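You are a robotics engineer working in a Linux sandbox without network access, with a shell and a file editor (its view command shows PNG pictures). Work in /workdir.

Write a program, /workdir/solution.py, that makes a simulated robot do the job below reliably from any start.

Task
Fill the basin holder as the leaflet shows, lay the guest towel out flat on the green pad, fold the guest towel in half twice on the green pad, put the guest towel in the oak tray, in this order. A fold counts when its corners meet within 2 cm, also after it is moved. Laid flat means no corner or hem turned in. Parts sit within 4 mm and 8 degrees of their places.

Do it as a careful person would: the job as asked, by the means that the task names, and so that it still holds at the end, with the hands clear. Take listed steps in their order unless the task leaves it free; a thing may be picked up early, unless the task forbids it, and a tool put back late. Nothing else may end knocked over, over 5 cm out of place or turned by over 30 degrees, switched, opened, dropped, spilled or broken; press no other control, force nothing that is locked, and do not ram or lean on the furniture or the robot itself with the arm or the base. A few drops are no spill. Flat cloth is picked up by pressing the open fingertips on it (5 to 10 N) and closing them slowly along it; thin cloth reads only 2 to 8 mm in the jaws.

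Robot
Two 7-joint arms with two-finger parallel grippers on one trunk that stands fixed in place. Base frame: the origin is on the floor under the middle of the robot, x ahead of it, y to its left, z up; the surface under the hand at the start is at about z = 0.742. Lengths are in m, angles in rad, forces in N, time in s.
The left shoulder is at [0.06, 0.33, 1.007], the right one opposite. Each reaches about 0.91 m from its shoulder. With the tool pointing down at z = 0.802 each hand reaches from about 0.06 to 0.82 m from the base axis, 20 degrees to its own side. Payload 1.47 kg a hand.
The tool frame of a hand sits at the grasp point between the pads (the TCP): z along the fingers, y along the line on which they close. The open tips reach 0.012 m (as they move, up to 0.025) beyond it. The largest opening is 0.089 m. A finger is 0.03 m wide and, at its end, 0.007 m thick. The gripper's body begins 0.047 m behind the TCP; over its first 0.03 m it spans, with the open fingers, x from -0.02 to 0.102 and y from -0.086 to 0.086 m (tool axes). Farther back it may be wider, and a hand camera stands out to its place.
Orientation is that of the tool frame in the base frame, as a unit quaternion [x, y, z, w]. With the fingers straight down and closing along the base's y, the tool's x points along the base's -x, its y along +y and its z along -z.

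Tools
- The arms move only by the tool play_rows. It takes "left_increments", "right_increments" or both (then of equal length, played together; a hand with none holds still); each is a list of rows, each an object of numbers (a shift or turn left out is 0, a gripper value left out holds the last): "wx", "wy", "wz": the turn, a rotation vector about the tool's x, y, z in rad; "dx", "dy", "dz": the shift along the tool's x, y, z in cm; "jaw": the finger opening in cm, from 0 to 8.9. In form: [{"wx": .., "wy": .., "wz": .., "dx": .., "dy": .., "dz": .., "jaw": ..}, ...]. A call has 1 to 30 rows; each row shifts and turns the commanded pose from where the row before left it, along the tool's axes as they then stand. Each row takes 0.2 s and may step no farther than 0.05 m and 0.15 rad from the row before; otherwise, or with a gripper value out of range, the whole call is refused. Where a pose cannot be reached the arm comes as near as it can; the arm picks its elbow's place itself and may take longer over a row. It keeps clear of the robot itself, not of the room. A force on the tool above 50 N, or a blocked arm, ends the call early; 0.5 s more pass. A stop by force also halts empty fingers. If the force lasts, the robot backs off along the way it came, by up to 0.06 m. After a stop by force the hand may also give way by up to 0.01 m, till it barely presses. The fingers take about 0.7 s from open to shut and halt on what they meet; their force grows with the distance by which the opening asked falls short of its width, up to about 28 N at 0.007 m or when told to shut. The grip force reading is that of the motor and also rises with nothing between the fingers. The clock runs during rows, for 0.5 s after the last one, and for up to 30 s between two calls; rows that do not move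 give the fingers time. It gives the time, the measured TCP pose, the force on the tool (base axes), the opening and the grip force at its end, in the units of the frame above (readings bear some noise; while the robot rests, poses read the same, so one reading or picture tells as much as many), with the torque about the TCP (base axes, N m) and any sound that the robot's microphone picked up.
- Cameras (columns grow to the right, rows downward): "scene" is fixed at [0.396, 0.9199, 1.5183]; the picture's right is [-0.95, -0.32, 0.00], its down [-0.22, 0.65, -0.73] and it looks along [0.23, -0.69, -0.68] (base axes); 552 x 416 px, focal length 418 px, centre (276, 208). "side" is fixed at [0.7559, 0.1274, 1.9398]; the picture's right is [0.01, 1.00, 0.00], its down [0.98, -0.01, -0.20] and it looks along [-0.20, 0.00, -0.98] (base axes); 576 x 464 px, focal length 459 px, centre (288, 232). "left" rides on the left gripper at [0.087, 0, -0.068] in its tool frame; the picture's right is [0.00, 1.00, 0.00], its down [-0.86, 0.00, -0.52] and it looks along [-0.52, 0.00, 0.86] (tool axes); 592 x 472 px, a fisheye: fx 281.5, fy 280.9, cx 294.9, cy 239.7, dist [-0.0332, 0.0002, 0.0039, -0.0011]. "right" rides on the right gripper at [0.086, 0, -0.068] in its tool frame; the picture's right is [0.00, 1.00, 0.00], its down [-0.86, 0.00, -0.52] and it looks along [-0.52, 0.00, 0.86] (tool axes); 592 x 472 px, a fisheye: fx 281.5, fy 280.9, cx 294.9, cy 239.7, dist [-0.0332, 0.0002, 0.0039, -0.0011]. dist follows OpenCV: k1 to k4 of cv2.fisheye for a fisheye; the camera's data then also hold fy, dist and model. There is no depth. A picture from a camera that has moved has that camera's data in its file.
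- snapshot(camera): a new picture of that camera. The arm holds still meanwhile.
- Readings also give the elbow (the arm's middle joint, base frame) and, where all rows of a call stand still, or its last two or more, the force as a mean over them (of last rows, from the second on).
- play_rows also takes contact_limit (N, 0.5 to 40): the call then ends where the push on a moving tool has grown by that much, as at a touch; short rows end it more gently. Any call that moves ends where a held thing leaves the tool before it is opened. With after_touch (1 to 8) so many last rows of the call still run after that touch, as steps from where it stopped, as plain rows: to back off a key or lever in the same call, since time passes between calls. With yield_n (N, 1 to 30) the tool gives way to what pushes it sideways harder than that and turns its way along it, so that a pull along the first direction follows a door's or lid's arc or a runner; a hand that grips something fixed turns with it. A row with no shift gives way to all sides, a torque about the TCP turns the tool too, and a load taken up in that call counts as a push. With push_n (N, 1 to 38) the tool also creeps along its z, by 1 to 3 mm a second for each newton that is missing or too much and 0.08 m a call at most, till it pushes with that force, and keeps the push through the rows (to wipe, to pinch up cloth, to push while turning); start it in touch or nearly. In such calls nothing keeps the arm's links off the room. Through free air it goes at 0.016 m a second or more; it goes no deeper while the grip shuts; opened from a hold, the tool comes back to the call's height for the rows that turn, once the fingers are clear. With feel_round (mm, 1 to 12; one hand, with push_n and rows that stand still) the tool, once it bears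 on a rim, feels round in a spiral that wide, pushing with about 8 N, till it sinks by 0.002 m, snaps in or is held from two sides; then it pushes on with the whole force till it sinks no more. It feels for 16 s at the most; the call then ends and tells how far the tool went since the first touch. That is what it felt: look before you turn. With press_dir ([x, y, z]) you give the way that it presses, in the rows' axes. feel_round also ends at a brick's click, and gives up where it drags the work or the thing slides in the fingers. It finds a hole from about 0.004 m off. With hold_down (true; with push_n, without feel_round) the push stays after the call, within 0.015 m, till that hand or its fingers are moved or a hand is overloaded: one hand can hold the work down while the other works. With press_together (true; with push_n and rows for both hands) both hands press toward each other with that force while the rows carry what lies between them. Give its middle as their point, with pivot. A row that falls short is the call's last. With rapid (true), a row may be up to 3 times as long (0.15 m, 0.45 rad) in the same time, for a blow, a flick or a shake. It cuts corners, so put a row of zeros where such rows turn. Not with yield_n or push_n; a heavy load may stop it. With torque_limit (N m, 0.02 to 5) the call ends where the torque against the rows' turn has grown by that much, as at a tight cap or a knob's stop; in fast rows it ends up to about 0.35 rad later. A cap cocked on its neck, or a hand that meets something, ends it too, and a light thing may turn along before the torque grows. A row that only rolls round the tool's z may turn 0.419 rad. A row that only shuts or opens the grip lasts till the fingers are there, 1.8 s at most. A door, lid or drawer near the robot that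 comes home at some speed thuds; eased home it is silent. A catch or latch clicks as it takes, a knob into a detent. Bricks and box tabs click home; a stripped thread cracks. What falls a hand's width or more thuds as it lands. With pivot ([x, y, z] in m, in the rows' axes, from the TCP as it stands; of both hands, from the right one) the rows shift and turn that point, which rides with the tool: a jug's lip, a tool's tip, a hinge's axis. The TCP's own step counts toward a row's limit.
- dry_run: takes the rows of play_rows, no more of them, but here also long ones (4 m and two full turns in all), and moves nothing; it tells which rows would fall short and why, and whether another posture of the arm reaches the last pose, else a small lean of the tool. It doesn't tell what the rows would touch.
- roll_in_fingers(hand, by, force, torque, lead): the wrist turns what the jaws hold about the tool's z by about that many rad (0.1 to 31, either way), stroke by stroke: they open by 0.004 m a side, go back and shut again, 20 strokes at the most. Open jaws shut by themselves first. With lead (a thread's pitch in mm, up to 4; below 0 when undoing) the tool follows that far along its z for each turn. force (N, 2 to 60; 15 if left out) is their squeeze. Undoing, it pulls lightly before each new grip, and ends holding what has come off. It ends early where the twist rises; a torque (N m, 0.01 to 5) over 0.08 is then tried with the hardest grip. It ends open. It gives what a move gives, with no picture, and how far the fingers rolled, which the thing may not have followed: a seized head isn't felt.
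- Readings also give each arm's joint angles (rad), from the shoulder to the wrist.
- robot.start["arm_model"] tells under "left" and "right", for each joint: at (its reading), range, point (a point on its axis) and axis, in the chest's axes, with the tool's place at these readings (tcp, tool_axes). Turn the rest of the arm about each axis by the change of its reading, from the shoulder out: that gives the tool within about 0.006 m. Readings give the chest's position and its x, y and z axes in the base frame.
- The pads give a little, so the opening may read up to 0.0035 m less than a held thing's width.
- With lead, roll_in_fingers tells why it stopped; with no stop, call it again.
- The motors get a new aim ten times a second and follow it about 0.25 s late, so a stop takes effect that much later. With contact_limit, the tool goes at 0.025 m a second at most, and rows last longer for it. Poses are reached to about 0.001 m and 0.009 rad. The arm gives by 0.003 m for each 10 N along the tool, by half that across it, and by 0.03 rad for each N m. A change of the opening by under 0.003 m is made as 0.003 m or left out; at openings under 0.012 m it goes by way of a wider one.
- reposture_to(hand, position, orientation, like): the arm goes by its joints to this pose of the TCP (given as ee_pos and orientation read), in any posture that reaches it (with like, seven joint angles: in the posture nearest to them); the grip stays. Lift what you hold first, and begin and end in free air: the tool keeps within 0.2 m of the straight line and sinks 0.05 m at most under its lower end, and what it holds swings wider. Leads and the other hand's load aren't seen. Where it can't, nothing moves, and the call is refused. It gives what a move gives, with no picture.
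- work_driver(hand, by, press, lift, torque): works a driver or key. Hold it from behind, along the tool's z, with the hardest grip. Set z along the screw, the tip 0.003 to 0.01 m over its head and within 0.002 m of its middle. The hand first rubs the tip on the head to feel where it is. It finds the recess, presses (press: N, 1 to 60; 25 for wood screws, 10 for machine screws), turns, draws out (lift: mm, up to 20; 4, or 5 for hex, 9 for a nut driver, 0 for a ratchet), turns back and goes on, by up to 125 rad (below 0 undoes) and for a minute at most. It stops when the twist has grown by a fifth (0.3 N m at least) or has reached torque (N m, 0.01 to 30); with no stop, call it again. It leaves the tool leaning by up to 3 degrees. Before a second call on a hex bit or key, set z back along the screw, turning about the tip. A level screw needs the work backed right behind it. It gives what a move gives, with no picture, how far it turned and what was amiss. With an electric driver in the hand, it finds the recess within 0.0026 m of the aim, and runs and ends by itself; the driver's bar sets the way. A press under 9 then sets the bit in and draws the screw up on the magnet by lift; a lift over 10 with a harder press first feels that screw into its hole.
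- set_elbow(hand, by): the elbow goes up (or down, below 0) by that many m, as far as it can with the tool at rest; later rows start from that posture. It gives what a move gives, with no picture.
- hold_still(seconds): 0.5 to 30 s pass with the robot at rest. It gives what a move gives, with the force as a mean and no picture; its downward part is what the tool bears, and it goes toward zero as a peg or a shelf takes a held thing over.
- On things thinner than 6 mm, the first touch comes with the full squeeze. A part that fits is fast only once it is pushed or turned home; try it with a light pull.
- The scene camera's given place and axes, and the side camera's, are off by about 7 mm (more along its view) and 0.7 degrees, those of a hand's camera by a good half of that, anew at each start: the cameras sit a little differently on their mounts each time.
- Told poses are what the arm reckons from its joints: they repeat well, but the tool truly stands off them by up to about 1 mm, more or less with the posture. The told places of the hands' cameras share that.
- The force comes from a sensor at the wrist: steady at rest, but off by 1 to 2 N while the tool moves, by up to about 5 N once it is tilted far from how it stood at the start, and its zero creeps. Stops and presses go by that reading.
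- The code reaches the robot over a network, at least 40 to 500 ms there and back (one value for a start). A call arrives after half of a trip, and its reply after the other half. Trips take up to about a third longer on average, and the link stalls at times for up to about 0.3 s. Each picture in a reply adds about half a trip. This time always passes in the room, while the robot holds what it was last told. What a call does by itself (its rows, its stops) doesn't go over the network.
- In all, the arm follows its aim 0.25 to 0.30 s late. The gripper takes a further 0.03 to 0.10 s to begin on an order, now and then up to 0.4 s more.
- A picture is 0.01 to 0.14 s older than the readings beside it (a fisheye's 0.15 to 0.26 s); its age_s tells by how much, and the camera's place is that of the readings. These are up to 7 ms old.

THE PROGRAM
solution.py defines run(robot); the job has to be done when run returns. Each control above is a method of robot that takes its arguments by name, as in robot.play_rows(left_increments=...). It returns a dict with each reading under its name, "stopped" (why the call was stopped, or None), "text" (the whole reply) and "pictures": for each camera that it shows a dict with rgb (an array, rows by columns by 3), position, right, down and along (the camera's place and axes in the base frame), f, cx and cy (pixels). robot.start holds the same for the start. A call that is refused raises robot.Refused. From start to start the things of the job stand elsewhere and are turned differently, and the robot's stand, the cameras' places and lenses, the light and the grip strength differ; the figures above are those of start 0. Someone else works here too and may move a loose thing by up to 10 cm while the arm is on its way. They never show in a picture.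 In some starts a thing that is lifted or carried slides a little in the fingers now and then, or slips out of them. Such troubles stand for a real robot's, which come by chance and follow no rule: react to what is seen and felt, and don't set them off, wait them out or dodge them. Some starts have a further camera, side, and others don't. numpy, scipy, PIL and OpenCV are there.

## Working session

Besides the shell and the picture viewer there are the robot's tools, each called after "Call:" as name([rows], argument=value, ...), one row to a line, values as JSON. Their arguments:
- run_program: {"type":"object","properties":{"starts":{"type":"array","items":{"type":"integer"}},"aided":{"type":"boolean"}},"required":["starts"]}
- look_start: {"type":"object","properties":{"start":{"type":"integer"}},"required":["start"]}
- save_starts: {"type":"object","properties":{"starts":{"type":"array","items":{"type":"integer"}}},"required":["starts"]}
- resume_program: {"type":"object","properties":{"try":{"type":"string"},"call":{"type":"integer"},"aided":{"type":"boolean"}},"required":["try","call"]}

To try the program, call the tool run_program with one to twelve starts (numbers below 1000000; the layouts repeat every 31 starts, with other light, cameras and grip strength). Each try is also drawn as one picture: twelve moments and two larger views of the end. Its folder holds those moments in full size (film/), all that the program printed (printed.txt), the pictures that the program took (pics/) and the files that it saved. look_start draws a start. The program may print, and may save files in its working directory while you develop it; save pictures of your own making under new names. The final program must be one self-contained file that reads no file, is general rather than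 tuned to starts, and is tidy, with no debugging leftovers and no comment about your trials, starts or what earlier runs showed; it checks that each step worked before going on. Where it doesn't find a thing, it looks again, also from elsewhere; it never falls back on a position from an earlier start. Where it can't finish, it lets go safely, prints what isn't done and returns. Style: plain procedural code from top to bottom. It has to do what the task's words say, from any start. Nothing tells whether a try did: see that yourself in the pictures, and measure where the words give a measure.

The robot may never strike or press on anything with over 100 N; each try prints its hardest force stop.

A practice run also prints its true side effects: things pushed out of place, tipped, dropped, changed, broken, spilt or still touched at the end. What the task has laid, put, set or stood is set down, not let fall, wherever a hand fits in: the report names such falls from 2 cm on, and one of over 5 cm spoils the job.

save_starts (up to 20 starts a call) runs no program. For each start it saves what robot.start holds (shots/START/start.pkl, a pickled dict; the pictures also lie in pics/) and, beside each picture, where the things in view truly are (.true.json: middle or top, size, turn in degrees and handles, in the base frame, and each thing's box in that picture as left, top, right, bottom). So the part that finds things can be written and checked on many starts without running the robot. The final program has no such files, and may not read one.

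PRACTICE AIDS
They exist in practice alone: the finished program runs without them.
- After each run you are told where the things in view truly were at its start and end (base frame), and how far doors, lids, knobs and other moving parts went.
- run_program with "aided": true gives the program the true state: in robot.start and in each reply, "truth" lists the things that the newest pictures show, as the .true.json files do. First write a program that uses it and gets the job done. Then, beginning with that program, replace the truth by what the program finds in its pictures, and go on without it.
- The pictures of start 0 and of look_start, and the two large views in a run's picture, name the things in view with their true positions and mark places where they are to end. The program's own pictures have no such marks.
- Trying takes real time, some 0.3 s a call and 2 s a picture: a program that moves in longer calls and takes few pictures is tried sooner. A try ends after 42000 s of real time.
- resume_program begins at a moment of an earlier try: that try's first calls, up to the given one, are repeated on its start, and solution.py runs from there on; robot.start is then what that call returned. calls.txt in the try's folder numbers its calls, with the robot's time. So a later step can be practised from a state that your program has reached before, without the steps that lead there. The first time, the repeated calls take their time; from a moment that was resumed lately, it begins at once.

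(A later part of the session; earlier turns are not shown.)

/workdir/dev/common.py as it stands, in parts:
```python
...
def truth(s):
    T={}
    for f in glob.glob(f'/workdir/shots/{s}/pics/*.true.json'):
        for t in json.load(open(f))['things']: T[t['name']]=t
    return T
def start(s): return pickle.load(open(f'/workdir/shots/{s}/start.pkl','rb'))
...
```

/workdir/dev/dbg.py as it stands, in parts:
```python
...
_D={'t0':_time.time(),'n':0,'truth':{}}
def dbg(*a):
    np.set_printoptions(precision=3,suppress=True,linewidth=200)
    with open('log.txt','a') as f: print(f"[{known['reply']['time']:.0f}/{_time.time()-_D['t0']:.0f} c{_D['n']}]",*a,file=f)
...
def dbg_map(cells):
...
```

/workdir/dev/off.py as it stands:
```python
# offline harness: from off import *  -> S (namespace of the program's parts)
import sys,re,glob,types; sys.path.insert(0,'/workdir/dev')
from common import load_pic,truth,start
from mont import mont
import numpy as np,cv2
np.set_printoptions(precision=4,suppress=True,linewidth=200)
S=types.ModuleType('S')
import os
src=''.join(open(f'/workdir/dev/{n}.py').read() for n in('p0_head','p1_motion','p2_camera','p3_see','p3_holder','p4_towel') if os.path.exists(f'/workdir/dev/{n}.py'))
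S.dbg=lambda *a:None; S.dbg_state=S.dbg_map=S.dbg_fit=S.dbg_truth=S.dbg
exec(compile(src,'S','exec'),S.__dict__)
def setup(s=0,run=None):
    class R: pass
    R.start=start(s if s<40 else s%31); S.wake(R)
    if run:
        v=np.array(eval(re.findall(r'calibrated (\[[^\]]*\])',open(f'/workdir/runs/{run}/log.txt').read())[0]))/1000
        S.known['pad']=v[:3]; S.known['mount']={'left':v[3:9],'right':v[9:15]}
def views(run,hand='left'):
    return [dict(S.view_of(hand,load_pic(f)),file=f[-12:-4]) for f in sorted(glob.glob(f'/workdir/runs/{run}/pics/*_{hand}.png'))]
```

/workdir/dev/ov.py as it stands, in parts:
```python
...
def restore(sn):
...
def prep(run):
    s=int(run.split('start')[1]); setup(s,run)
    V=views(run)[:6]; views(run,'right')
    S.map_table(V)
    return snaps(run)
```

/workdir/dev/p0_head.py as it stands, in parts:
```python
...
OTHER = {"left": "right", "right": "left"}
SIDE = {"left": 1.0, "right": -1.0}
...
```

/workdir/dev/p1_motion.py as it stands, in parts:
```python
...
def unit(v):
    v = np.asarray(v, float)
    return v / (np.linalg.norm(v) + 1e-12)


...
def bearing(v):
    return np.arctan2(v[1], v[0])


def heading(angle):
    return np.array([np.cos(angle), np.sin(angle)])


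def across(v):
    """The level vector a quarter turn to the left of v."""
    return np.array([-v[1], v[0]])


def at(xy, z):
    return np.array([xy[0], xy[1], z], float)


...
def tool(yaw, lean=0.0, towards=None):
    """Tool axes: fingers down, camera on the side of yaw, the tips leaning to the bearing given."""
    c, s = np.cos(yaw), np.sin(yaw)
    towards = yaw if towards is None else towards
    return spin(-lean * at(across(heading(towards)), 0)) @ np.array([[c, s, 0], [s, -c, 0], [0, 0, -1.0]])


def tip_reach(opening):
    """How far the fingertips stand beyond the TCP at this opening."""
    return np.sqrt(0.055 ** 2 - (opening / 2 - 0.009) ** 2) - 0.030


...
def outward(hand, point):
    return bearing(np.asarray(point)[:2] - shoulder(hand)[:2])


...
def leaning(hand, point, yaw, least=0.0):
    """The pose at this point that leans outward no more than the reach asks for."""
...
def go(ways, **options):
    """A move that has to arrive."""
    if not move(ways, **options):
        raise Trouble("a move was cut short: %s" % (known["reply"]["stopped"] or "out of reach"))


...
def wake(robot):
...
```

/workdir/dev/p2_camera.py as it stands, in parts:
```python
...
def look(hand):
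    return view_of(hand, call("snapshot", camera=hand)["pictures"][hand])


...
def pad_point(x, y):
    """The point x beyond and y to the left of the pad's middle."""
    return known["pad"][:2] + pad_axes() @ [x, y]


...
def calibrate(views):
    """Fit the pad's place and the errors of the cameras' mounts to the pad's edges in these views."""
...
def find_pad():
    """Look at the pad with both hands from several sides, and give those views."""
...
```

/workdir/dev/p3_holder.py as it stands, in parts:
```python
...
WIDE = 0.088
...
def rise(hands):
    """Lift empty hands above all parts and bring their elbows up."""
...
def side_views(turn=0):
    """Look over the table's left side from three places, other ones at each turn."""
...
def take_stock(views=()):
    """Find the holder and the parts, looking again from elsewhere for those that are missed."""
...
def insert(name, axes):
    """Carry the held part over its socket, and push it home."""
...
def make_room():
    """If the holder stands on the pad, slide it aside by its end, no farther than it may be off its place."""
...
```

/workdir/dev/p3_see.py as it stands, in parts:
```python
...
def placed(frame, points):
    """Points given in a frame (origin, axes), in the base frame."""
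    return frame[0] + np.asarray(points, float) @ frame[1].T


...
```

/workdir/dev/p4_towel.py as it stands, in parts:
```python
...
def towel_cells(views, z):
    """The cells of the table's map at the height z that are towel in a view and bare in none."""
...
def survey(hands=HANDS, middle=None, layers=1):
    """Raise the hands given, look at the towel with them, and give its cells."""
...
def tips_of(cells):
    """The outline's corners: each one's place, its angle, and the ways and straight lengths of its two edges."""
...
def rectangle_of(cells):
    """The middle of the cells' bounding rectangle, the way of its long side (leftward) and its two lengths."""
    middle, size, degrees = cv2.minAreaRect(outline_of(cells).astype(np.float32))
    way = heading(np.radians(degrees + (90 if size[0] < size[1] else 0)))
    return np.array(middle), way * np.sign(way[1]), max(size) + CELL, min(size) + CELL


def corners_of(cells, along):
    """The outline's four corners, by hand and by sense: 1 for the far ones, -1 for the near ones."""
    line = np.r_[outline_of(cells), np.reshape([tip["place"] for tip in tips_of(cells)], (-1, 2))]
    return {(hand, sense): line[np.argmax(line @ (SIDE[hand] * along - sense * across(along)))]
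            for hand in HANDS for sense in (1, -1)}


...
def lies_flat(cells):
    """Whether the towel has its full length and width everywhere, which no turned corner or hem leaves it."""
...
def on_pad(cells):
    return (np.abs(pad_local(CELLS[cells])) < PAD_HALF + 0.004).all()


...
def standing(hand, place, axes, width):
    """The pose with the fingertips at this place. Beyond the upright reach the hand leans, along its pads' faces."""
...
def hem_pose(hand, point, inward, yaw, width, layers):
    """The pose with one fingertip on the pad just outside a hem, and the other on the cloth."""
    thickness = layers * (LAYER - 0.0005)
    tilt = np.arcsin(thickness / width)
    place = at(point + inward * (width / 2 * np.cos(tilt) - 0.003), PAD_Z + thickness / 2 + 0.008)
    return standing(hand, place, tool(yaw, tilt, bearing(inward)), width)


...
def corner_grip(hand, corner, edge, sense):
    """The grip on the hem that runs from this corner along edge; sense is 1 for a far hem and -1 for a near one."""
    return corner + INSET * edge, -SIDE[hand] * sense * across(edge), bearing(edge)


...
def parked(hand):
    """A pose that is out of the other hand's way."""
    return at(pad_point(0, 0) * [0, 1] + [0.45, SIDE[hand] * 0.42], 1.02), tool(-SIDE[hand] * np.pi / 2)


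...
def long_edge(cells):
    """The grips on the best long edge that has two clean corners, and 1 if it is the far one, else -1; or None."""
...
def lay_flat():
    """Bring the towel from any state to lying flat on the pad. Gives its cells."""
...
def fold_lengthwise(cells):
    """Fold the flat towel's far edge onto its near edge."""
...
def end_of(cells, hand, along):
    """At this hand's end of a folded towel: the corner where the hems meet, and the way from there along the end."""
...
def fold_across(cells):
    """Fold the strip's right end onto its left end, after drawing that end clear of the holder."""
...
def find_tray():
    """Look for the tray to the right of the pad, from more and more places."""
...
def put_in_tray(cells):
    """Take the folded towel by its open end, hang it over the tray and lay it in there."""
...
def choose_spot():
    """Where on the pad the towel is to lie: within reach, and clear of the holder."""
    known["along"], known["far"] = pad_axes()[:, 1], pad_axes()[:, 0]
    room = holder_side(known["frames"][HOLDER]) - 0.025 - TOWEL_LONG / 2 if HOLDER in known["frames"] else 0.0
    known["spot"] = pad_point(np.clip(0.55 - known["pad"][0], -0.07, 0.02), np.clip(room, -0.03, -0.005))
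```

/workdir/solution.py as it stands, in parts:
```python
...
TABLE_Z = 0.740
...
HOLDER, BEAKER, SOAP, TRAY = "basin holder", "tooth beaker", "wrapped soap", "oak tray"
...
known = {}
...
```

```bash
cd /workdir; ls shots/0 shots/0/pics; python3 -c "
import json,glob
for s in (0,1,2,3,5):
    f=glob.glob(f'shots/{s}/**/*scene*.true.json',recursive=True)[0]
    for t in json.load(open(f)) if isinstance(json.load(open(f)),list) else json.load(open(f))['things']:
        if 'tray' in t['name'] or 'towel' in t['name'] or 'pad' in t['name']: print(s,t)
"; cat /tmp/g.py; cat dev/common.py
```

```text
shots/0:
pics
start.pkl

shots/0/pics:
000_left.json
000_left.png
000_left.true.json
000_right.json
000_right.png
000_right.true.json
000_scene.json
000_scene.png
000_scene.true.json
000_side.json
000_side.png
000_side.true.json
0 {'name': 'guest towel', 'centre': [0.539, -0.01, 0.763], 'corners': [[0.424, 0.002, 0.757], [0.63, -0.158, 0.748], [0.645, -0.011, 0.745], [0.54, 0.113, 0.757]], 'top_z': 0.805, 'own_corners': [[0.43, 0.007, 0.745], [0.505, -0.079, 0.746], [0.63, -0.158, 0.748], [0.448, 0.001, 0.804]], 'lies_open': 0.26, 'box': [300, 152, 375, 214]}
0 {'name': 'green pad', 'top': [0.578, 0.05, 0.742], 'size': [0.5, 0.44], 'yaw': -90.0}
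0 {'name': 'towel tray', 'top': [0.538, -0.34, 0.746], 'size': [0.203, 0.318], 'yaw': -90.0}
0 {'name': 'oak tray', 'centre': [0.538, -0.34, 0.754], 'size': [0.215, 0.33, 0.028], 'yaw': -90.0, 'tilt': 0, 'foot_top_z': [0.74, 0.768], 'box': [304, 103, 377, 151]}
1 {'name': 'guest towel', 'centre': [0.626, -0.018, 0.764], 'corners': [[0.516, -0.061, 0.76], [0.759, -0.117, 0.745], [0.722, 0.024, 0.745], [0.581, 0.098, 0.756]], 'top_z': 0.795, 'own_corners': [[0.511, -0.042, 0.745], [0.615, -0.096, 0.745], [0.759, -0.117, 0.745], [0.531, -0.035, 0.787]], 'lies_open': 0.26, 'box': [265, 165, 342, 228]}
1 {'name': 'green pad', 'top': [0.678, 0.0, 0.742], 'size': [0.5, 0.44], 'yaw': -90.0}
1 {'name': 'towel tray', 'top': [0.638, -0.39, 0.746], 'size': [0.203, 0.318], 'yaw': -90.0}
1 {'name': 'oak tray', 'centre': [0.638, -0.39, 0.754], 'size': [0.215, 0.33, 0.028], 'yaw': -90.0, 'tilt': 0, 'foot_top_z': [0.74, 0.768], 'box': [267, 102, 370, 153]}
2 {'name': 'guest towel', 'centre': [0.594, -0.033, 0.764], 'corners': [[0.482, -0.078, 0.745], [0.742, -0.119, 0.745], [0.739, -0.105, 0.754], [0.563, 0.08, 0.745]], 'top_z': 0.797, 'own_corners': [[0.475, -0.03, 0.745], [0.566, -0.099, 0.745], [0.742, -0.119, 0.745], [0.503, -0.047, 0.793]], 'lies_open': 0.26, 'box': [290, 158, 364, 226]}
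2 {'name': 'green pad', 'top': [0.628, -0.05, 0.742], 'size': [0.5, 0.44], 'yaw': -90.0}
2 {'name': 'towel tray', 'top': [0.588, -0.44, 0.746], 'size': [0.203, 0.318], 'yaw': -90.0}
2 {'name': 'oak tray', 'centre': [0.588, -0.44, 0.754], 'size': [0.215, 0.33, 0.028], 'yaw': -90.0, 'tilt': 0, 'foot_top_z': [0.74, 0.768], 'box': [317, 74, 414, 145]}
3 {'name': 'guest towel', 'centre': [0.576, 0.003, 0.764], 'corners': [[0.499, 0.086, 0.745], [0.491, -0.077, 0.749], [0.727, -0.05, 0.749], [0.633, 0.091, 0.746]], 'top_z': 0.802, 'own_corners': [[0.483, -0.06, 0.745], [0.587, -0.071, 0.749], [0.727, -0.05, 0.749], [0.512, -0.042, 0.802]], 'lies_open': 0.26, 'box': [294, 156, 375, 201]}
3 {'name': 'green pad', 'top': [0.628, 0.05, 0.742], 'size': [0.5, 0.44], 'yaw': -90.0}
3 {'name': 'towel tray', 'top': [0.588, -0.34, 0.746], 'size': [0.203, 0.318], 'yaw': -90.0}
3 {'name': 'oak tray', 'centre': [0.588, -0.34, 0.754], 'size': [0.215, 0.33, 0.028], 'yaw': -90.0, 'tilt': 0, 'foot_top_z': [0.74, 0.768], 'box': [304, 105, 378, 148]}
5 {'name': 'guest towel', 'centre': [0.673, 0.01, 0.764], 'corners': [[0.553, 0.012, 0.764], [0.772, -0.122, 0.748], [0.787, -0.114, 0.745], [0.67, 0.129, 0.751]], 'top_z': 0.805, 'own_corners': [[0.566, 0.026, 0.745], [0.638, -0.059, 0.747], [0.787, -0.114, 0.745], [0.582, 0.019, 0.803]], 'lies_open': 0.26, 'box': [287, 140, 343, 201]}
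5 {'name': 'green pad', 'top': [0.628, 0.05, 0.742], 'size': [0.5, 0.44], 'yaw': -90.0}
5 {'name': 'towel tray', 'top': [0.588, -0.34, 0.746], 'size': [0.203, 0.318], 'yaw': -90.0}
5 {'name': 'oak tray', 'centre': [0.588, -0.34, 0.754], 'size': [0.215, 0.33, 0.028], 'yaw': -90.0, 'tilt': 0, 'foot_top_z': [0.74, 0.768], 'box': [323, 86, 424, 153]}
import sys,time; sys.path.insert(0,'dev')
from ov import *
ims=[]
for s in (13,18,23,25,7,10,20,55):
    run=f'018_start{s}'; sn=prep(run); V=views(run,'right')[1:3]; T=truth(s%31)
    f=S.locate(S.TRAY,V,S.cells_near(S.pad_point(0,-.42),.36))
    print(s,f and np.round(1000*(f[0][:2]-S.pad_point(-.04,-.39))),f and round(S.bearing(f[1][:,0]),3),sorted([round(m,2) for g,m in S.known['last']])[::-1][:3])
    if len(ims)<4: ims.append(draw(V[-1],[(S.TRAY,f or S.upright(S.pad_point(-.04,-.39)))]))
mont(ims,'v/a.png',4,0.8)
import json,glob,pickle,numpy as np,cv2
def load_pic(path):
    d=json.load(open(path[:-4]+'.json'))
    for k in ('position','right','down','along','dist'):
        if k in d: d[k]=np.array(d[k],float)
    d['rgb']=cv2.imread(path)[:,:,::-1].copy()
    return d
def truth(s):
    T={}
    for f in glob.glob(f'/workdir/shots/{s}/pics/*.true.json'):
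        for t in json.load(open(f))['things']: T[t['name']]=t
    return T
def start(s): return pickle.load(open(f'/workdir/shots/{s}/start.pkl','rb'))
def project(c,P):
    P=np.asarray(P,float)-c['position']
    x,y,z=P@c['right'],P@c['down'],P@c['along']
    if c.get('model')=='fisheye':
        r=np.hypot(x,y)+1e-12;th=np.arctan2(r,z);k=c['dist']
        td=th*(1+k[0]*th**2+k[1]*th**4+k[2]*th**6+k[3]*th**8)
        return np.stack([c['cx']+c['f']*td*x/r,c['cy']+c['fy']*td*y/r],-1)
    return np.stack([c['cx']+c['f']*x/z,c['cy']+c['f']*y/z],-1)
def save(p,rgb): cv2.imwrite(p,np.ascontiguousarray(rgb[:,:,::-1]))
```

```bash
cd /workdir; cat > /tmp/h.py <<'E'
import sys; sys.path.insert(0,'dev')
from ov import *
np.set_printoptions(precision=3,suppress=True)
sn=prep('018_start25'); restore(sn[max(sn)])
K=S.known; S.choose_spot(); print(K['pad'],K['spot'],K['along'],K['far'])
def rect(mid,L,W,yaw=0.05):
    a=S.heading(np.pi/2+yaw); d=S.CELLS-mid
    return (abs(d@a)<L/2)&(abs(d@S.across(a))<W/2)
c=rect(K['spot'],.437,.277)
print('flat',S.lies_flat(c),S.on_pad(c),S.rectangle_of(c))
co=S.corners_of(c,K['along']); print(co)
print([ (t['place'],round(t['angle'],2),t['forth'],t['back']) for t in S.tips_of(c)])
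print('long',S.long_edge(c))
for h in S.HANDS:
  for sense in (1,-1):
    g=S.corner_grip(h,co[h,sense],S.unit(co[S.OTHER[h],sense]-co[h,sense]),sense)
    p,a=S.hem_pose(h,*g,.045,1)
    tips=[S.placed((p,a),[0,s*.0225,S.tip_reach(.045)]) for s in (1,-1)]
    print(h,sense,g,'tips',tips,'x',a[:,0],'z',a[:,2])
s=rect(K['spot']-[.07,0],.437,.145)
al=S.rectangle_of(s)[1]
for h in S.HANDS: print(h,S.end_of(s,h,al))
for x in (.7,.76,.8,.85):
    p,a=S.standing('right',np.array([x,0,.762]),S.tool(S.outward('right',[x,0])),.06); print(x,p,a[:,2],[S.placed((p,a),[q,0,S.tip_reach(.06)]) for q in(-.015,.015)])
    p,a=S.standing('right',np.array([x,-.2,.762]),S.tool(np.pi/2),.06); print(x,p,a[:,2])
E
python3 /tmp/h.py
```

```text
[ 0.528 -0.1    0.002] [ 0.548 -0.105] [-0.002  1.   ] [1.    0.002]
flat True True (array([ 0.548, -0.105]), array([-0.05 ,  0.999]), 0.43838962507247925, 0.27847101879119873)
{('left', 1): array([0.677, 0.12 ]), ('left', -1): array([0.399, 0.106]), ('right', 1): array([ 0.698, -0.317]), ('right', -1): array([ 0.422, -0.33 ])}
[(array([ 0.422, -0.33 ]), np.float64(1.58), array([0.998, 0.062]), array([-0.075,  0.997])), (array([ 0.698, -0.317]), np.float64(1.53), array([-0.066,  0.998]), array([-1.   , -0.021])), (array([0.677, 0.12 ]), np.float64(1.56), array([-1.   , -0.025]), array([ 0.013, -1.   ])), (array([0.399, 0.106]), np.float64(1.59), array([ 0.061, -0.998]), array([0.997, 0.077]))]
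long ({'right': (array([ 0.697, -0.296]), array([-0.998, -0.066]), np.float64(1.6363619477857845)), 'left': (array([0.677, 0.099]), array([-1.   , -0.013]), np.float64(-1.5574652606381867))}, 1)
left 1 (array([0.678, 0.099]), array([-0.999, -0.048]), np.float64(-1.5225591930074662)) tips [array([0.636, 0.097, 0.756]), array([0.681, 0.099, 0.75 ])] x [ 0.048 -0.999  0.   ] z [-0.122 -0.006 -0.993]
left -1 (array([0.4  , 0.085]), array([0.999, 0.053]), np.float64(-1.51733921574873)) tips [array([0.397, 0.085, 0.75 ]), array([0.441, 0.087, 0.756])] x [ 0.053 -0.999 -0.   ] z [ 0.122  0.007 -0.993]
right 1 (array([ 0.697, -0.296]), array([-0.999, -0.048]), np.float64(1.619033460582327)) tips [array([ 0.7  , -0.296,  0.75 ]), array([ 0.655, -0.298,  0.756])] x [-0.048  0.999  0.   ] z [-0.122 -0.006 -0.993]
right -1 (array([ 0.421, -0.309]), array([0.999, 0.053]), np.float64(1.6242534378410634)) tips [array([ 0.462, -0.307,  0.756]), array([ 0.418, -0.309,  0.75 ])] x [-0.053  0.999  0.   ] z [ 0.122  0.007 -0.993]
left (array([0.396, 0.109]), array([0.999, 0.049]))
right (array([ 0.418, -0.325]), array([0.999, 0.049]))
0.7 [0.711 0.005 0.784] [ 0.089  0.046 -0.995] [array([ 0.699, -0.   ,  0.762]), array([0.726, 0.013, 0.765])]
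0.7 [ 0.7   -0.2    0.783] [ 0.  0. -1.]
0.76 [0.767 0.003 0.786] [ 0.267  0.126 -0.955] [array([ 0.759, -0.   ,  0.762]), array([0.785, 0.012, 0.771])]
0.76 [ 0.76  -0.194  0.783] [ 0.     0.05  -0.999]
0.8 [0.802 0.001 0.787] [ 0.438  0.195 -0.878] [array([ 0.799, -0.   ,  0.762]), array([0.823, 0.01 , 0.776])]Traceback (most recent call last):
  File "/tmp/h.py", line 25, in <module>
    p,a=S.standing('right',np.array([x,-.2,.762]),S.tool(np.pi/2),.06); print(x,p,a[:,2])
        ~~~~~~~~~~^^^^^^^^^^^^^^^^^^^^^^^^^^^^^^^^^^^^^^^^^^^^^^^^^^^^
  File "S", line 1317, in standing
S.Trouble: the towel is out of reach
```

```bash
cd /workdir; cat > /tmp/h2.py <<'E'
import sys; sys.path.insert(0,'dev')
from ov import *
np.set_printoptions(precision=3,suppress=True)
K=S.known
for s in range(31):
    setup(s); T=truth(s); p=T['green pad']['top']; K['pad']=np.array([p[0],p[1],0]); S.choose_spot()
    out=[]
    for h in S.HANDS:
        c=K['spot']+[.1385+.01,S.SIDE[h]*.2185]
        try:
            P,a=S.hem_pose(h,*S.corner_grip(h,c,np.array([0,-S.SIDE[h]]),1),.045,1); out.append(round(float(a[1,2]),2))
        except S.Trouble: out.append('X')
    print(s,p[:2],np.round(K['chest'],3),out,end=' | ' if s%2==0 else '\n')
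E
python3 /tmp/h2.py
```

```text
0 [0.578, 0.05] [-0.    -0.     1.007] [-0.0, 0.0] | 1 [0.678, 0.0] [0.    0.    1.007] [-0.34, 0.34]
2 [0.628, -0.05] [-0.    -0.     1.007] [-0.0, 0.0] | 3 [0.628, 0.05] [0.    0.    1.007] [-0.0, 0.0]
4 [0.628, 0.0] [-0.     0.     1.007] [-0.0, 0.0] | 5 [0.628, 0.05] [-0.     0.     1.007] [-0.0, 0.0]
6 [0.578, -0.05] [0.    0.    1.007] [-0.0, 0.0] | 7 [0.578, -0.1] [0.    0.    1.007] [-0.0, 0.0]
8 [0.528, -0.1] [0.    0.    1.007] [-0.0, 0.0] | Traceback (most recent call last):
  File "/tmp/h2.py", line 6, in <module>
    setup(s); T=truth(s); p=T['green pad']['top']; K['pad']=np.array([p[0],p[1],0]); S.choose_spot()
                            ~^^^^^^^^^^^^^
KeyError: 'green pad'
```

```bash
cd /workdir; cat > /tmp/h2.py <<'E'
import sys; sys.path.insert(0,'dev')
from ov import *
np.set_printoptions(precision=3,suppress=True)
K=S.known; P={}
for s in range(31):
    T=truth(s)
    p=T['green pad']['top'] if 'green pad' in T else (np.array(T['oak tray']['centre'])+[.04,.39,0]).round(3).tolist()
    P.setdefault(tuple(p[:2]),[]).append(s)
for p,ss in sorted(P.items()):
    setup(ss[0]);K['pad']=np.array([p[0],p[1],0]); S.choose_spot()
    out=[]
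    for h in S.HANDS:
        c=K['spot']+[.1385+.01,S.SIDE[h]*.2185]
        try:
            _,a=S.hem_pose(h,*S.corner_grip(h,c,np.array([0,-S.SIDE[h]]),1),.045,1); out.append(round(float(a[1,2]),2))
        except S.Trouble: out.append('X')
    print(p,ss,out)
E
python3 /tmp/h2.py
```

```text
Traceback (most recent call last):
  File "/tmp/h2.py", line 7, in <module>
    p=T['green pad']['top'] if 'green pad' in T else (np.array(T['oak tray']['centre'])+[.04,.39,0]).round(3).tolist()
                                                               ~^^^^^^^^^^^^
KeyError: 'oak tray'
```

```bash
cd /workdir; sed -i "s/    p=T\['green pad'\].*/    if 'green pad' not in T: print('no',s,list(T)); continue\n    p=T['green pad']['top']/" /tmp/h2.py; python3 /tmp/h2.py
```

```text
no 9 ['basin holder', 'toothbrush tube', 'tooth beaker', 'mouthwash bottle', 'hand cream bottle', 'wrapped soap', 'guest towel', 'towel tray', 'oak tray']
no 17 ['basin holder', 'toothbrush tube', 'tooth beaker', 'mouthwash bottle', 'hand cream bottle', 'wrapped soap', 'guest towel', 'towel tray']
(0.528, -0.1) [8, 24, 25] [-0.0, 0.0]
(0.528, 0.0) [10, 27] [-0.0, 0.0]
(0.578, -0.1) [7] [-0.0, 0.0]
(0.578, -0.05) [6, 21, 22, 29] [-0.0, 0.0]
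(0.578, 0.0) [16] [-0.0, 0.0]
(0.578, 0.05) [0, 11] [-0.0, 0.0]
(0.628, -0.1) [19] [-0.0, 0.0]
(0.628, -0.05) [2, 12, 18] [-0.0, 0.0]
(0.628, 0.0) [4, 14, 28, 30] [-0.0, 0.0]
(0.628, 0.05) [3, 5, 15] [-0.0, 0.0]
(0.628, 0.1) [13] [-0.0, 0.0]
(0.678, -0.05) [23, 26] [-0.48, 0.2]
(0.678, 0.0) [1] [-0.34, 0.34]
(0.678, 0.05) [20] [-0.25, 0.43]
```

```bash
cd /workdir; cat >> dev/dbg.py <<'E'


def dbg_fold(tag,cells=None):
    t=_D['truth'].get('guest towel')
    s='' if cells is None else 'rect %s %.3f %.3f %.3f'%(np.round(rectangle_of(cells)[0],3).tolist(),bearing(rectangle_of(cells)[1])-np.pi/2,*rectangle_of(cells)[2:])
    if t:
        c=np.array(t['own_corners']); c=c[np.argsort(c[:,2])]
        d=np.linalg.norm(c[:,None,:2]-c[None,:,:2],axis=-1)
        if d.max()<.12: s+=' MAX %d rel %s'%(1000*d.max(),np.rint(1000*(c[1:,:2]-c[0,:2])).astype(int).tolist())
        else:
            for side in (c[c[:,1]>c[:,1].mean()],c[c[:,1]<=c[:,1].mean()]):
                if len(side)==2: s+=' pair %s'%np.rint(1000*(side[1]-side[0])).astype(int).tolist()
        s+=' open %s top %s'%(t['lies_open'],t['top_z'])
    dbg('==',tag,s)
E
cat > dev/e11.py <<'E'
def run(robot):
    wake(robot)
    if "truth" in robot.start: _D['truth'].update({t['name']:t for t in robot.start['truth']})
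    try:
        views=find_pad()
        go({'right':[(np.array([0.4,-0.4,1.02]),tool(0.0))]})
        more=side_views(); calibrate(views+more)
        take_stock([v for v in views if v['hand']=='left']+more)
        make_room(); go({'left':[parked('left')]})
        find_tray(); dbg('tray',known['frames'][TRAY][0][:2]-pad_point(-.04,-.39))
        choose_spot(); dbg('spot',known['spot'])
        cells=lay_flat(); dbg_fold('flat',cells)
        fold_lengthwise(cells)
        cells=survey(layers=2); dbg_fold('fold1',cells)
        fold_across(cells)
        cells=survey(layers=4); dbg_fold('fold2',cells)
        put_in_tray(cells)
        rise(['right']); go({'right':[leaning('right',at(pad_point(-.12,-.39),.98),0.0,.3)]},jaw=WIDE,rest=2)
        cells=towel_cells([look('right')],TABLE_Z+.027); dbg_map(cells); dbg_fold('tray',cells)
    except Trouble as e: dbg('FAILED',e); print('FAILED',e)
E
dev/build.sh dev/p1_motion.py dev/p2_camera.py dev/p3_see.py dev/p3_holder.py dev/p4_towel.py dev/e11.py; python3 -m pyflakes solution.py 2>&1 | head
```

```text
1734 solution.py
python3.13: No module named pyflakes
```

Call:
run_program(starts=[1,2,3,8,10,13,16,19], aided=true)

```text
start 1: the program ran to its end; ended at 214 s after 112 calls; force stops 0; side effects: none; picture: runs/019_start1/film.png
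truly, at the start (base frame, m): basin holder middle [0.63, 0.32, 0.755], turned 174.0 degrees; toothbrush tube middle [0.857, 0.379, 0.79], turned -126.0 degrees; tooth beaker middle [0.556, 0.471, 0.783], turned -85.0 degrees; mouthwash bottle middle [0.7, 0.47, 0.782], turned -135.0 degrees; hand cream bottle middle [0.476, 0.45, 0.782], turned -165.0 degrees; wrapped soap middle [0.637, 0.478, 0.762], turned 85.0 degrees; guest towel middle [0.626, -0.018, 0.764], its own corners [[0.511, -0.042, 0.745], [0.615, -0.096, 0.745], [0.759, -0.117, 0.745], [0.531, -0.035, 0.787]], 26% lying open; green pad top [0.678, 0.0, 0.742], turned -90.0 degrees; towel tray top [0.638, -0.39, 0.746], turned -90.0 degrees; oak tray middle [0.638, -0.39, 0.754], turned -90.0 degrees
truly, at the end (base frame, m): basin holder middle [0.63, 0.32, 0.755], turned 174.0 degrees; toothbrush tube middle [0.857, 0.379, 0.79], turned -126.0 degrees; tooth beaker middle [0.556, 0.471, 0.783], turned -85.0 degrees; mouthwash bottle middle [0.7, 0.47, 0.782], turned -135.0 degrees; hand cream bottle middle [0.476, 0.45, 0.782], turned -165.0 degrees; wrapped soap middle [0.637, 0.478, 0.762], turned 85.0 degrees; guest towel middle [0.577, -0.034, 0.751], its own corners [[0.482, 0.195, 0.759], [0.746, 0.138, 0.747], [0.602, -0.191, 0.745], [0.571, -0.165, 0.793]], 68% lying open; green pad top [0.678, 0.0, 0.742], turned -90.0 degrees; towel tray top [0.638, -0.391, 0.746], turned -90.0 degrees; oak tray middle [0.638, -0.391, 0.754], turned -90.0 degrees
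Trying again, as a pinch caught no cloth
Trying again, as the towel is out of reach
Trying again, as the towel is out of reach
Trying again, as the towel is out of reach
Trying again, as the towel is out of reach
Trying again, as the towel is out of reach
Trying again, as the towel is out of reach
Trying again, as the towel is out of reach
Trying again, as the towel is out of reach
FAILED the towel does not come to lie flat

start 2: the program ran to its end; ended at 228 s after 116 calls; force stops 0; side effects: none; picture: runs/019_start2/film.png
truly, at the start (base frame, m): basin holder middle [0.614, 0.261, 0.755], turned -1.0 degrees; toothbrush tube middle [0.815, 0.367, 0.79], turned -60.0 degrees; tooth beaker middle [0.547, 0.507, 0.783], turned -5.0 degrees; mouthwash bottle middle [0.77, 0.438, 0.782], turned -53.0 degrees; hand cream bottle middle [0.461, 0.385, 0.782], turned 97.0 degrees; wrapped soap middle [0.632, 0.404, 0.762], turned 103.0 degrees; guest towel middle [0.594, -0.033, 0.764], its own corners [[0.475, -0.03, 0.745], [0.566, -0.099, 0.745], [0.742, -0.119, 0.745], [0.503, -0.047, 0.793]], 26% lying open; green pad top [0.628, -0.05, 0.742], turned -90.0 degrees; towel tray top [0.588, -0.44, 0.746], turned -90.0 degrees; oak tray middle [0.588, -0.44, 0.754], turned -90.0 degrees
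truly, at the end (base frame, m): basin holder middle [0.614, 0.261, 0.755], turned -1.0 degrees; toothbrush tube middle [0.815, 0.367, 0.79], turned -60.0 degrees; tooth beaker middle [0.547, 0.507, 0.783], turned -5.0 degrees; mouthwash bottle middle [0.77, 0.438, 0.782], turned -53.0 degrees; hand cream bottle middle [0.461, 0.385, 0.782], turned 97.0 degrees; wrapped soap middle [0.632, 0.404, 0.762], turned 103.0 degrees; guest towel middle [0.583, -0.437, 0.759], its own corners [[0.69, -0.372, 0.749], [0.704, -0.384, 0.75], [0.687, -0.382, 0.761], [0.677, -0.374, 0.769]], 27% lying open; green pad top [0.628, -0.05, 0.742], turned -90.0 degrees; towel tray top [0.588, -0.44, 0.746], turned -90.0 degrees; oak tray middle [0.588, -0.44, 0.754], turned -90.0 degrees

start 3: the program ran to its end; ended at 307 s after 144 calls; force stops 0; side effects: none; picture: runs/019_start3/film.png
truly, at the start (base frame, m): basin holder middle [0.633, 0.54, 0.755], turned -75.0 degrees; toothbrush tube middle [0.741, 0.345, 0.79], turned -95.0 degrees; tooth beaker middle [0.805, 0.382, 0.783], turned -81.0 degrees; mouthwash bottle middle [0.481, 0.598, 0.782], turned -58.0 degrees; hand cream bottle middle [0.493, 0.514, 0.782], turned 172.0 degrees; wrapped soap middle [0.494, 0.384, 0.762], turned 156.0 degrees; guest towel middle [0.576, 0.003, 0.764], its own corners [[0.483, -0.06, 0.745], [0.587, -0.071, 0.749], [0.727, -0.05, 0.749], [0.512, -0.042, 0.802]], 26% lying open; green pad top [0.628, 0.05, 0.742], turned -90.0 degrees; towel tray top [0.588, -0.34, 0.746], turned -90.0 degrees; oak tray middle [0.588, -0.34, 0.754], turned -90.0 degrees
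truly, at the end (base frame, m): basin holder middle [0.633, 0.54, 0.755], turned -75.0 degrees; toothbrush tube middle [0.741, 0.345, 0.79], turned -95.0 degrees; tooth beaker middle [0.805, 0.382, 0.783], turned -81.0 degrees; mouthwash bottle middle [0.481, 0.598, 0.782], turned -58.0 degrees; hand cream bottle middle [0.493, 0.514, 0.782], turned 172.0 degrees; wrapped soap middle [0.494, 0.384, 0.762], turned 156.0 degrees; guest towel middle [0.533, -0.22, 0.759], its own corners [[0.678, -0.273, 0.755], [0.692, -0.278, 0.749], [0.432, -0.033, 0.752], [0.426, -0.039, 0.751]], 41% lying open; green pad top [0.628, 0.05, 0.742], turned -90.0 degrees; towel tray top [0.588, -0.34, 0.746], turned -90.0 degrees; oak tray middle [0.588, -0.34, 0.754], turned -90.0 degrees
Trying again, as a pinch caught no cloth

start 8: the program ran to its end; ended at 369 s after 151 calls; force stops 0; side effects: none; picture: runs/019_start8/film.png
truly, at the start (base frame, m): basin holder middle [0.449, 0.217, 0.755], turned 0.0 degrees; toothbrush tube middle [0.631, 0.192, 0.79], turned -115.0 degrees; tooth beaker middle [0.461, 0.441, 0.783], turned 71.0 degrees; mouthwash bottle middle [0.627, 0.249, 0.782], turned -95.0 degrees; hand cream bottle middle [0.32, 0.389, 0.782], turned -141.0 degrees; wrapped soap middle [0.545, 0.356, 0.762], turned -64.0 degrees; guest towel middle [0.501, -0.134, 0.763], its own corners [[0.4, -0.196, 0.745], [0.505, -0.213, 0.749], [0.654, -0.215, 0.745], [0.421, -0.173, 0.798]], 27% lying open; green pad top [0.528, -0.1, 0.742], turned -90.0 degrees; towel tray top [0.488, -0.49, 0.746], turned -90.0 degrees
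truly, at the end (base frame, m): basin holder middle [0.449, 0.217, 0.755], turned 0.0 degrees; toothbrush tube middle [0.631, 0.192, 0.79], turned -115.0 degrees; tooth beaker middle [0.461, 0.441, 0.783], turned 71.0 degrees; mouthwash bottle middle [0.627, 0.249, 0.782], turned -95.0 degrees; hand cream bottle middle [0.32, 0.389, 0.782], turned -141.0 degrees; wrapped soap middle [0.545, 0.356, 0.762], turned -64.0 degrees; guest towel middle [0.48, -0.482, 0.758], its own corners [[0.579, -0.424, 0.766], [0.598, -0.439, 0.756], [0.601, -0.436, 0.749], [0.579, -0.417, 0.75]], 28% lying open; green pad top [0.528, -0.1, 0.742], turned -90.0 degrees; towel tray top [0.488, -0.49, 0.746], turned -90.0 degrees; oak tray middle [0.488, -0.49, 0.754], turned -90.0 degrees
Trying again, as a pinch caught no cloth
Trying again, as the towel is out of reach

start 10: the program ran to its end; ended at 245 s after 120 calls; force stops 0; side effects: none; picture: runs/019_start10/film.png
truly, at the start (base frame, m): basin holder middle [0.439, 0.308, 0.755], turned -3.0 degrees; toothbrush tube middle [0.507, 0.462, 0.79], turned -79.0 degrees; tooth beaker middle [0.827, 0.197, 0.783], turned 120.0 degrees; mouthwash bottle middle [0.449, 0.441, 0.782], turned 173.0 degrees; hand cream bottle middle [0.639, 0.365, 0.782], turned 60.0 degrees; wrapped soap middle [0.724, 0.322, 0.762], turned 157.0 degrees; guest towel middle [0.541, -0.029, 0.764], its own corners [[0.429, -0.046, 0.745], [0.526, -0.105, 0.746], [0.68, -0.124, 0.745], [0.447, -0.042, 0.789]], 25% lying open; green pad top [0.528, 0.0, 0.742], turned -90.0 degrees; towel tray top [0.488, -0.39, 0.746], turned -90.0 degrees; oak tray middle [0.488, -0.39, 0.754], turned -90.0 degrees
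truly, at the end (base frame, m): basin holder middle [0.439, 0.308, 0.755], turned -3.0 degrees; toothbrush tube middle [0.507, 0.462, 0.79], turned -79.0 degrees; tooth beaker middle [0.827, 0.197, 0.783], turned 120.0 degrees; mouthwash bottle middle [0.449, 0.441, 0.782], turned 173.0 degrees; hand cream bottle middle [0.639, 0.365, 0.782], turned 60.0 degrees; wrapped soap middle [0.724, 0.322, 0.762], turned 157.0 degrees; guest towel middle [0.49, -0.378, 0.758], its own corners [[0.593, -0.312, 0.749], [0.609, -0.32, 0.751], [0.589, -0.317, 0.76], [0.582, -0.315, 0.768]], 26% lying open; green pad top [0.528, 0.0, 0.742], turned -90.0 degrees; towel tray top [0.488, -0.39, 0.746], turned -90.0 degrees; oak tray middle [0.488, -0.39, 0.754], turned -90.0 degrees

start 13: the program ran to its end; ended at 243 s after 118 calls; force stops 0; side effects: none; picture: runs/019_start13/film.png
truly, at the start (base frame, m): basin holder middle [0.563, 0.431, 0.755], turned -172.0 degrees; toothbrush tube middle [0.713, 0.548, 0.79], turned -65.0 degrees; tooth beaker middle [0.808, 0.38, 0.783], turned -133.0 degrees; mouthwash bottle middle [0.425, 0.547, 0.782], turned -13.0 degrees; hand cream bottle middle [0.595, 0.564, 0.782], turned -95.0 degrees; wrapped soap middle [0.644, 0.538, 0.762], turned 164.0 degrees; guest towel middle [0.645, 0.107, 0.763], its own corners [[0.529, 0.129, 0.745], [0.616, 0.033, 0.746], [0.756, -0.021, 0.745], [0.547, 0.109, 0.793]], 27% lying open; green pad top [0.628, 0.1, 0.742], turned -90.0 degrees; towel tray top [0.588, -0.29, 0.746], turned -90.0 degrees; oak tray middle [0.588, -0.29, 0.754], turned -90.0 degrees
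truly, at the end (base frame, m): basin holder middle [0.563, 0.431, 0.755], turned -172.0 degrees; toothbrush tube middle [0.713, 0.548, 0.79], turned -65.0 degrees; tooth beaker middle [0.808, 0.38, 0.783], turned -133.0 degrees; mouthwash bottle middle [0.425, 0.547, 0.782], turned -13.0 degrees; hand cream bottle middle [0.595, 0.564, 0.782], turned -95.0 degrees; wrapped soap middle [0.644, 0.538, 0.762], turned 164.0 degrees; guest towel middle [0.58, -0.28, 0.758], its own corners [[0.686, -0.217, 0.749], [0.691, -0.221, 0.754], [0.682, -0.224, 0.76], [0.671, -0.207, 0.758]], 27% lying open; green pad top [0.628, 0.1, 0.742], turned -90.0 degrees; towel tray top [0.588, -0.29, 0.746], turned -90.0 degrees; oak tray middle [0.588, -0.29, 0.754], turned -90.0 degrees

start 16: the program ran to its end; ended at 227 s after 116 calls; force stops 0; side effects: none; picture: runs/019_start16/film.png
truly, at the start (base frame, m): basin holder middle [0.487, 0.376, 0.755], turned 169.0 degrees; toothbrush tube middle [0.742, 0.298, 0.79], turned -118.0 degrees; tooth beaker middle [0.516, 0.526, 0.783], turned 95.0 degrees; mouthwash bottle middle [0.663, 0.332, 0.782], turned -37.0 degrees; hand cream bottle middle [0.7, 0.453, 0.782], turned -178.0 degrees; wrapped soap middle [0.732, 0.384, 0.762], turned 84.0 degrees; guest towel middle [0.595, -0.053, 0.765], its own corners [[0.478, -0.033, 0.745], [0.563, -0.124, 0.745], [0.707, -0.17, 0.745], [0.496, -0.054, 0.779]], 26% lying open; green pad top [0.578, 0.0, 0.742], turned -90.0 degrees; towel tray top [0.538, -0.39, 0.746], turned -90.0 degrees; oak tray middle [0.538, -0.39, 0.754], turned -90.0 degrees
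truly, at the end (base frame, m): basin holder middle [0.487, 0.376, 0.755], turned 169.0 degrees; toothbrush tube middle [0.742, 0.298, 0.79], turned -118.0 degrees; tooth beaker middle [0.516, 0.526, 0.783], turned 95.0 degrees; mouthwash bottle middle [0.663, 0.332, 0.782], turned -37.0 degrees; hand cream bottle middle [0.7, 0.453, 0.782], turned -178.0 degrees; wrapped soap middle [0.732, 0.384, 0.762], turned 84.0 degrees; guest towel middle [0.539, -0.383, 0.758], its own corners [[0.648, -0.324, 0.749], [0.662, -0.329, 0.751], [0.643, -0.328, 0.761], [0.63, -0.323, 0.767]], 27% lying open; green pad top [0.578, 0.0, 0.742], turned -90.0 degrees; towel tray top [0.538, -0.39, 0.746], turned -90.0 degrees; oak tray middle [0.538, -0.39, 0.754], turned -90.0 degrees

start 19: the program ran to its end; ended at 234 s after 117 calls; force stops 0; side effects: none; picture: runs/019_start19/film.png
truly, at the start (base frame, m): basin holder middle [0.633, 0.42, 0.755], turned 95.0 degrees; toothbrush tube middle [0.669, 0.208, 0.79], turned -112.0 degrees; tooth beaker middle [0.462, 0.415, 0.783], turned 83.0 degrees; mouthwash bottle middle [0.781, 0.233, 0.782], turned -68.0 degrees; hand cream bottle middle [0.616, 0.199, 0.782], turned -146.0 degrees; wrapped soap middle [0.724, 0.232, 0.762], turned 175.0 degrees; guest towel middle [0.604, -0.027, 0.764], its own corners [[0.491, -0.037, 0.745], [0.589, -0.102, 0.745], [0.704, -0.155, 0.745], [0.519, -0.04, 0.809]], 26% lying open; green pad top [0.628, -0.1, 0.742], turned -90.0 degrees; towel tray top [0.588, -0.49, 0.746], turned -90.0 degrees
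truly, at the end (base frame, m): basin holder middle [0.633, 0.42, 0.755], turned 95.0 degrees; toothbrush tube middle [0.669, 0.208, 0.79], turned -112.0 degrees; tooth beaker middle [0.462, 0.415, 0.783], turned 83.0 degrees; mouthwash bottle middle [0.781, 0.233, 0.782], turned -68.0 degrees; hand cream bottle middle [0.616, 0.199, 0.782], turned -146.0 degrees; wrapped soap middle [0.724, 0.232, 0.762], turned 175.0 degrees; guest towel middle [0.591, -0.474, 0.758], its own corners [[0.694, -0.408, 0.749], [0.708, -0.42, 0.752], [0.692, -0.412, 0.76], [0.682, -0.413, 0.769]], 27% lying open; green pad top [0.628, -0.1, 0.742], turned -90.0 degrees; towel tray top [0.588, -0.49, 0.746], turned -90.0 degrees; oak tray middle [0.588, -0.49, 0.754], turned -90.0 degrees
```

```bash
cd /workdir; for s in 1 2 3 8 10 13 16 19; do echo "--- $s"; grep -E "==|TROUBLE|MISSED|tray \[|FAILED" runs/019_start$s/log.txt | sed 's/\[\([0-9]*\)\/[0-9]* c\([0-9]*\)\]/\1s c\2/' | uniq -f2 | cut -c1-170; done
```

```text
--- 1
41s c20 tray [ 0. -0.]
81s c36 MISSED ['left']
89s c40 TROUBLE a pinch caught no cloth
191s c83 TROUBLE the towel is out of reach
214s c112 FAILED the towel does not come to lie flat
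--- 2
38s c20 tray [ 0.    -0.005]
152s c73 == flat rect [0.564, -0.056] 0.005 0.440 0.289 pair [-277, -1, 4] pair [-274, 1, 1] open 1.0 top 0.753
172s c85 == fold1 rect [0.495, -0.052] -0.005 0.446 0.146 pair [5, 6, 3] pair [3, 13, 20] open 0.51 top 0.766
200s c101 == fold2 rect [0.491, -0.022] -0.001 0.222 0.148 MAX 8 rel [[5, 7], [7, -1], [6, -1]] open 0.27 top 0.786
218s c109 track oak tray [-0.  0.  0.] 0.71
228s c116 == tray rect [0.585, -0.438] 1.524 0.227 0.145 MAX 28 rel [[14, -12], [-3, -10], [-13, -2]] open 0.27 top 0.789
--- 3
40s c20 tray [0.005 0.   ]
88s c36 MISSED ['left']
99s c40 TROUBLE a pinch caught no cloth
224s c98 == flat rect [0.567, 0.027] -0.009 0.434 0.289 pair [-272, -3, 8] pair [-273, 1, 9] open 1.0 top 0.756
245s c110 == fold1 rect [0.499, 0.03] -0.015 0.440 0.145 pair [3, 9, 5] pair [0, 14, 5] open 0.52 top 0.762
272s c126 == fold2 rect [0.493, 0.06] -0.022 0.216 0.143 MAX 14 rel [[4, 7], [7, 3], [1, -7]] open 0.27 top 0.783
291s c134 track oak tray [0.    0.001 0.   ] 0.58
293s c136 track oak tray [-0. -0.  0.] 0.91
306s c144 == tray rect [0.547, -0.22] 0.508 0.406 0.177 pair [6, 6, 1] pair [-14, 5, 6] open 0.41 top 0.798
--- 8
43s c20 tray [-0.001  0.   ]
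97s c36 MISSED ['left']
110s c40 TROUBLE a pinch caught no cloth
148s c54 MISSED ['right']
207s c73 TROUBLE the towel is out of reach
272s c107 == flat rect [0.558, -0.104] 0.011 0.441 0.286 pair [-275, -2, 8] pair [-265, -5, 2] open 1.0 top 0.753
298s c120 == fold1 rect [0.488, -0.101] 0.010 0.444 0.142 pair [4, 7, 4] pair [1, 14, 11] open 0.52 top 0.762
335s c136 == fold2 rect [0.48, -0.058] -0.025 0.220 0.143 MAX 17 rel [[5, 5], [10, 5], [-1, -9]] open 0.27 top 0.782
356s c144 track oak tray [-0.001  0.001  0.   ] 0.69
368s c151 == tray rect [0.477, -0.482] 1.491 0.229 0.145 MAX 29 rel [[-22, 19], [-3, -3], [-22, 12]] open 0.28 top 0.79
--- 10
39s c20 tray [0.004 0.   ]
58s c28 MISSED ['right']
167s c77 == flat rect [0.553, -0.005] 0.000 0.440 0.287 pair [-276, 1, 9] pair [-278, 3, 4] open 1.0 top 0.755
186s c89 == fold1 rect [0.483, -0.001] -0.015 0.446 0.147 pair [4, 8, 3] pair [-1, 11, 17] open 0.5 top 0.768
215s c105 == fold2 rect [0.479, 0.031] 0.014 0.222 0.147 MAX 11 rel [[4, 8], [3, 0], [5, -3]] open 0.27 top 0.785
234s c113 track oak tray [-0.005  0.001  0.   ] 0.69
245s c120 == tray rect [0.489, -0.38] 1.557 0.227 0.144 MAX 27 rel [[16, -8], [-4, -5], [-11, -3]] open 0.26 top 0.788
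--- 13
41s c20 tray [0.005 0.001]
162s c73 == flat rect [0.565, 0.094] 0.010 0.440 0.285 pair [-277, -4, 8] pair [-273, 0, 11] open 1.0 top 0.756
181s c85 == fold1 rect [0.497, 0.095] 0.000 0.443 0.148 pair [4, 3, 8] pair [-1, 16, 9] open 0.52 top 0.765
209s c101 == fold2 rect [0.506, 0.074] 0.080 0.223 0.145 MAX 29 rel [[5, 1], [5, -20], [0, -28]] open 0.27 top 0.784
228s c109 track oak tray [-0.006  0.001  0.   ] 0.6
231s c111 track oak tray [-0.001 -0.001  0.   ] 0.76
242s c118 == tray rect [0.578, -0.277] -1.554 0.220 0.148 MAX 24 rel [[5, -4], [-15, 10], [-4, -7]] open 0.27 top 0.787
--- 16
37s c20 tray [ 0.004 -0.   ]
150s c73 == flat rect [0.558, -0.008] 0.007 0.443 0.285 pair [-276, -3, 6] pair [-276, 1, 7] open 1.0 top 0.753
169s c85 == fold1 rect [0.487, -0.005] 0.005 0.448 0.145 pair [-3, 8, 8] pair [-2, 8, 8] open 0.52 top 0.765
196s c101 == fold2 rect [0.48, 0.028] 0.000 0.223 0.146 MAX 15 rel [[-3, 8], [0, -1], [0, -7]] open 0.27 top 0.78
216s c109 track oak tray [-0.003 -0.     0.   ] 0.72
227s c116 == tray rect [0.54, -0.387] 1.511 0.226 0.144 MAX 32 rel [[14, -5], [-5, -4], [-18, 1]] open 0.27 top 0.783
--- 19
39s c20 tray [0.005 0.007]
152s c72 == flat rect [0.571, -0.102] 0.010 0.441 0.288 pair [-274, -3, 9] pair [-275, 4, 0] open 0.98 top 0.757
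175s c86 == fold1 rect [0.5, -0.098] -0.012 0.446 0.151 pair [7, 9, 4] pair [-3, 12, 16] open 0.5 top 0.764
204s c102 == fold2 rect [0.501, -0.056] 0.000 0.222 0.140 MAX 19 rel [[8, 7], [4, -4], [7, -12]] open 0.26 top 0.79
223s c110 track oak tray [-0.006 -0.     0.   ] 0.67
234s c117 == tray rect [0.59, -0.474] 1.553 0.224 0.142 MAX 26 rel [[14, -12], [-2, -4], [-12, -5]] open 0.27 top 0.79
```

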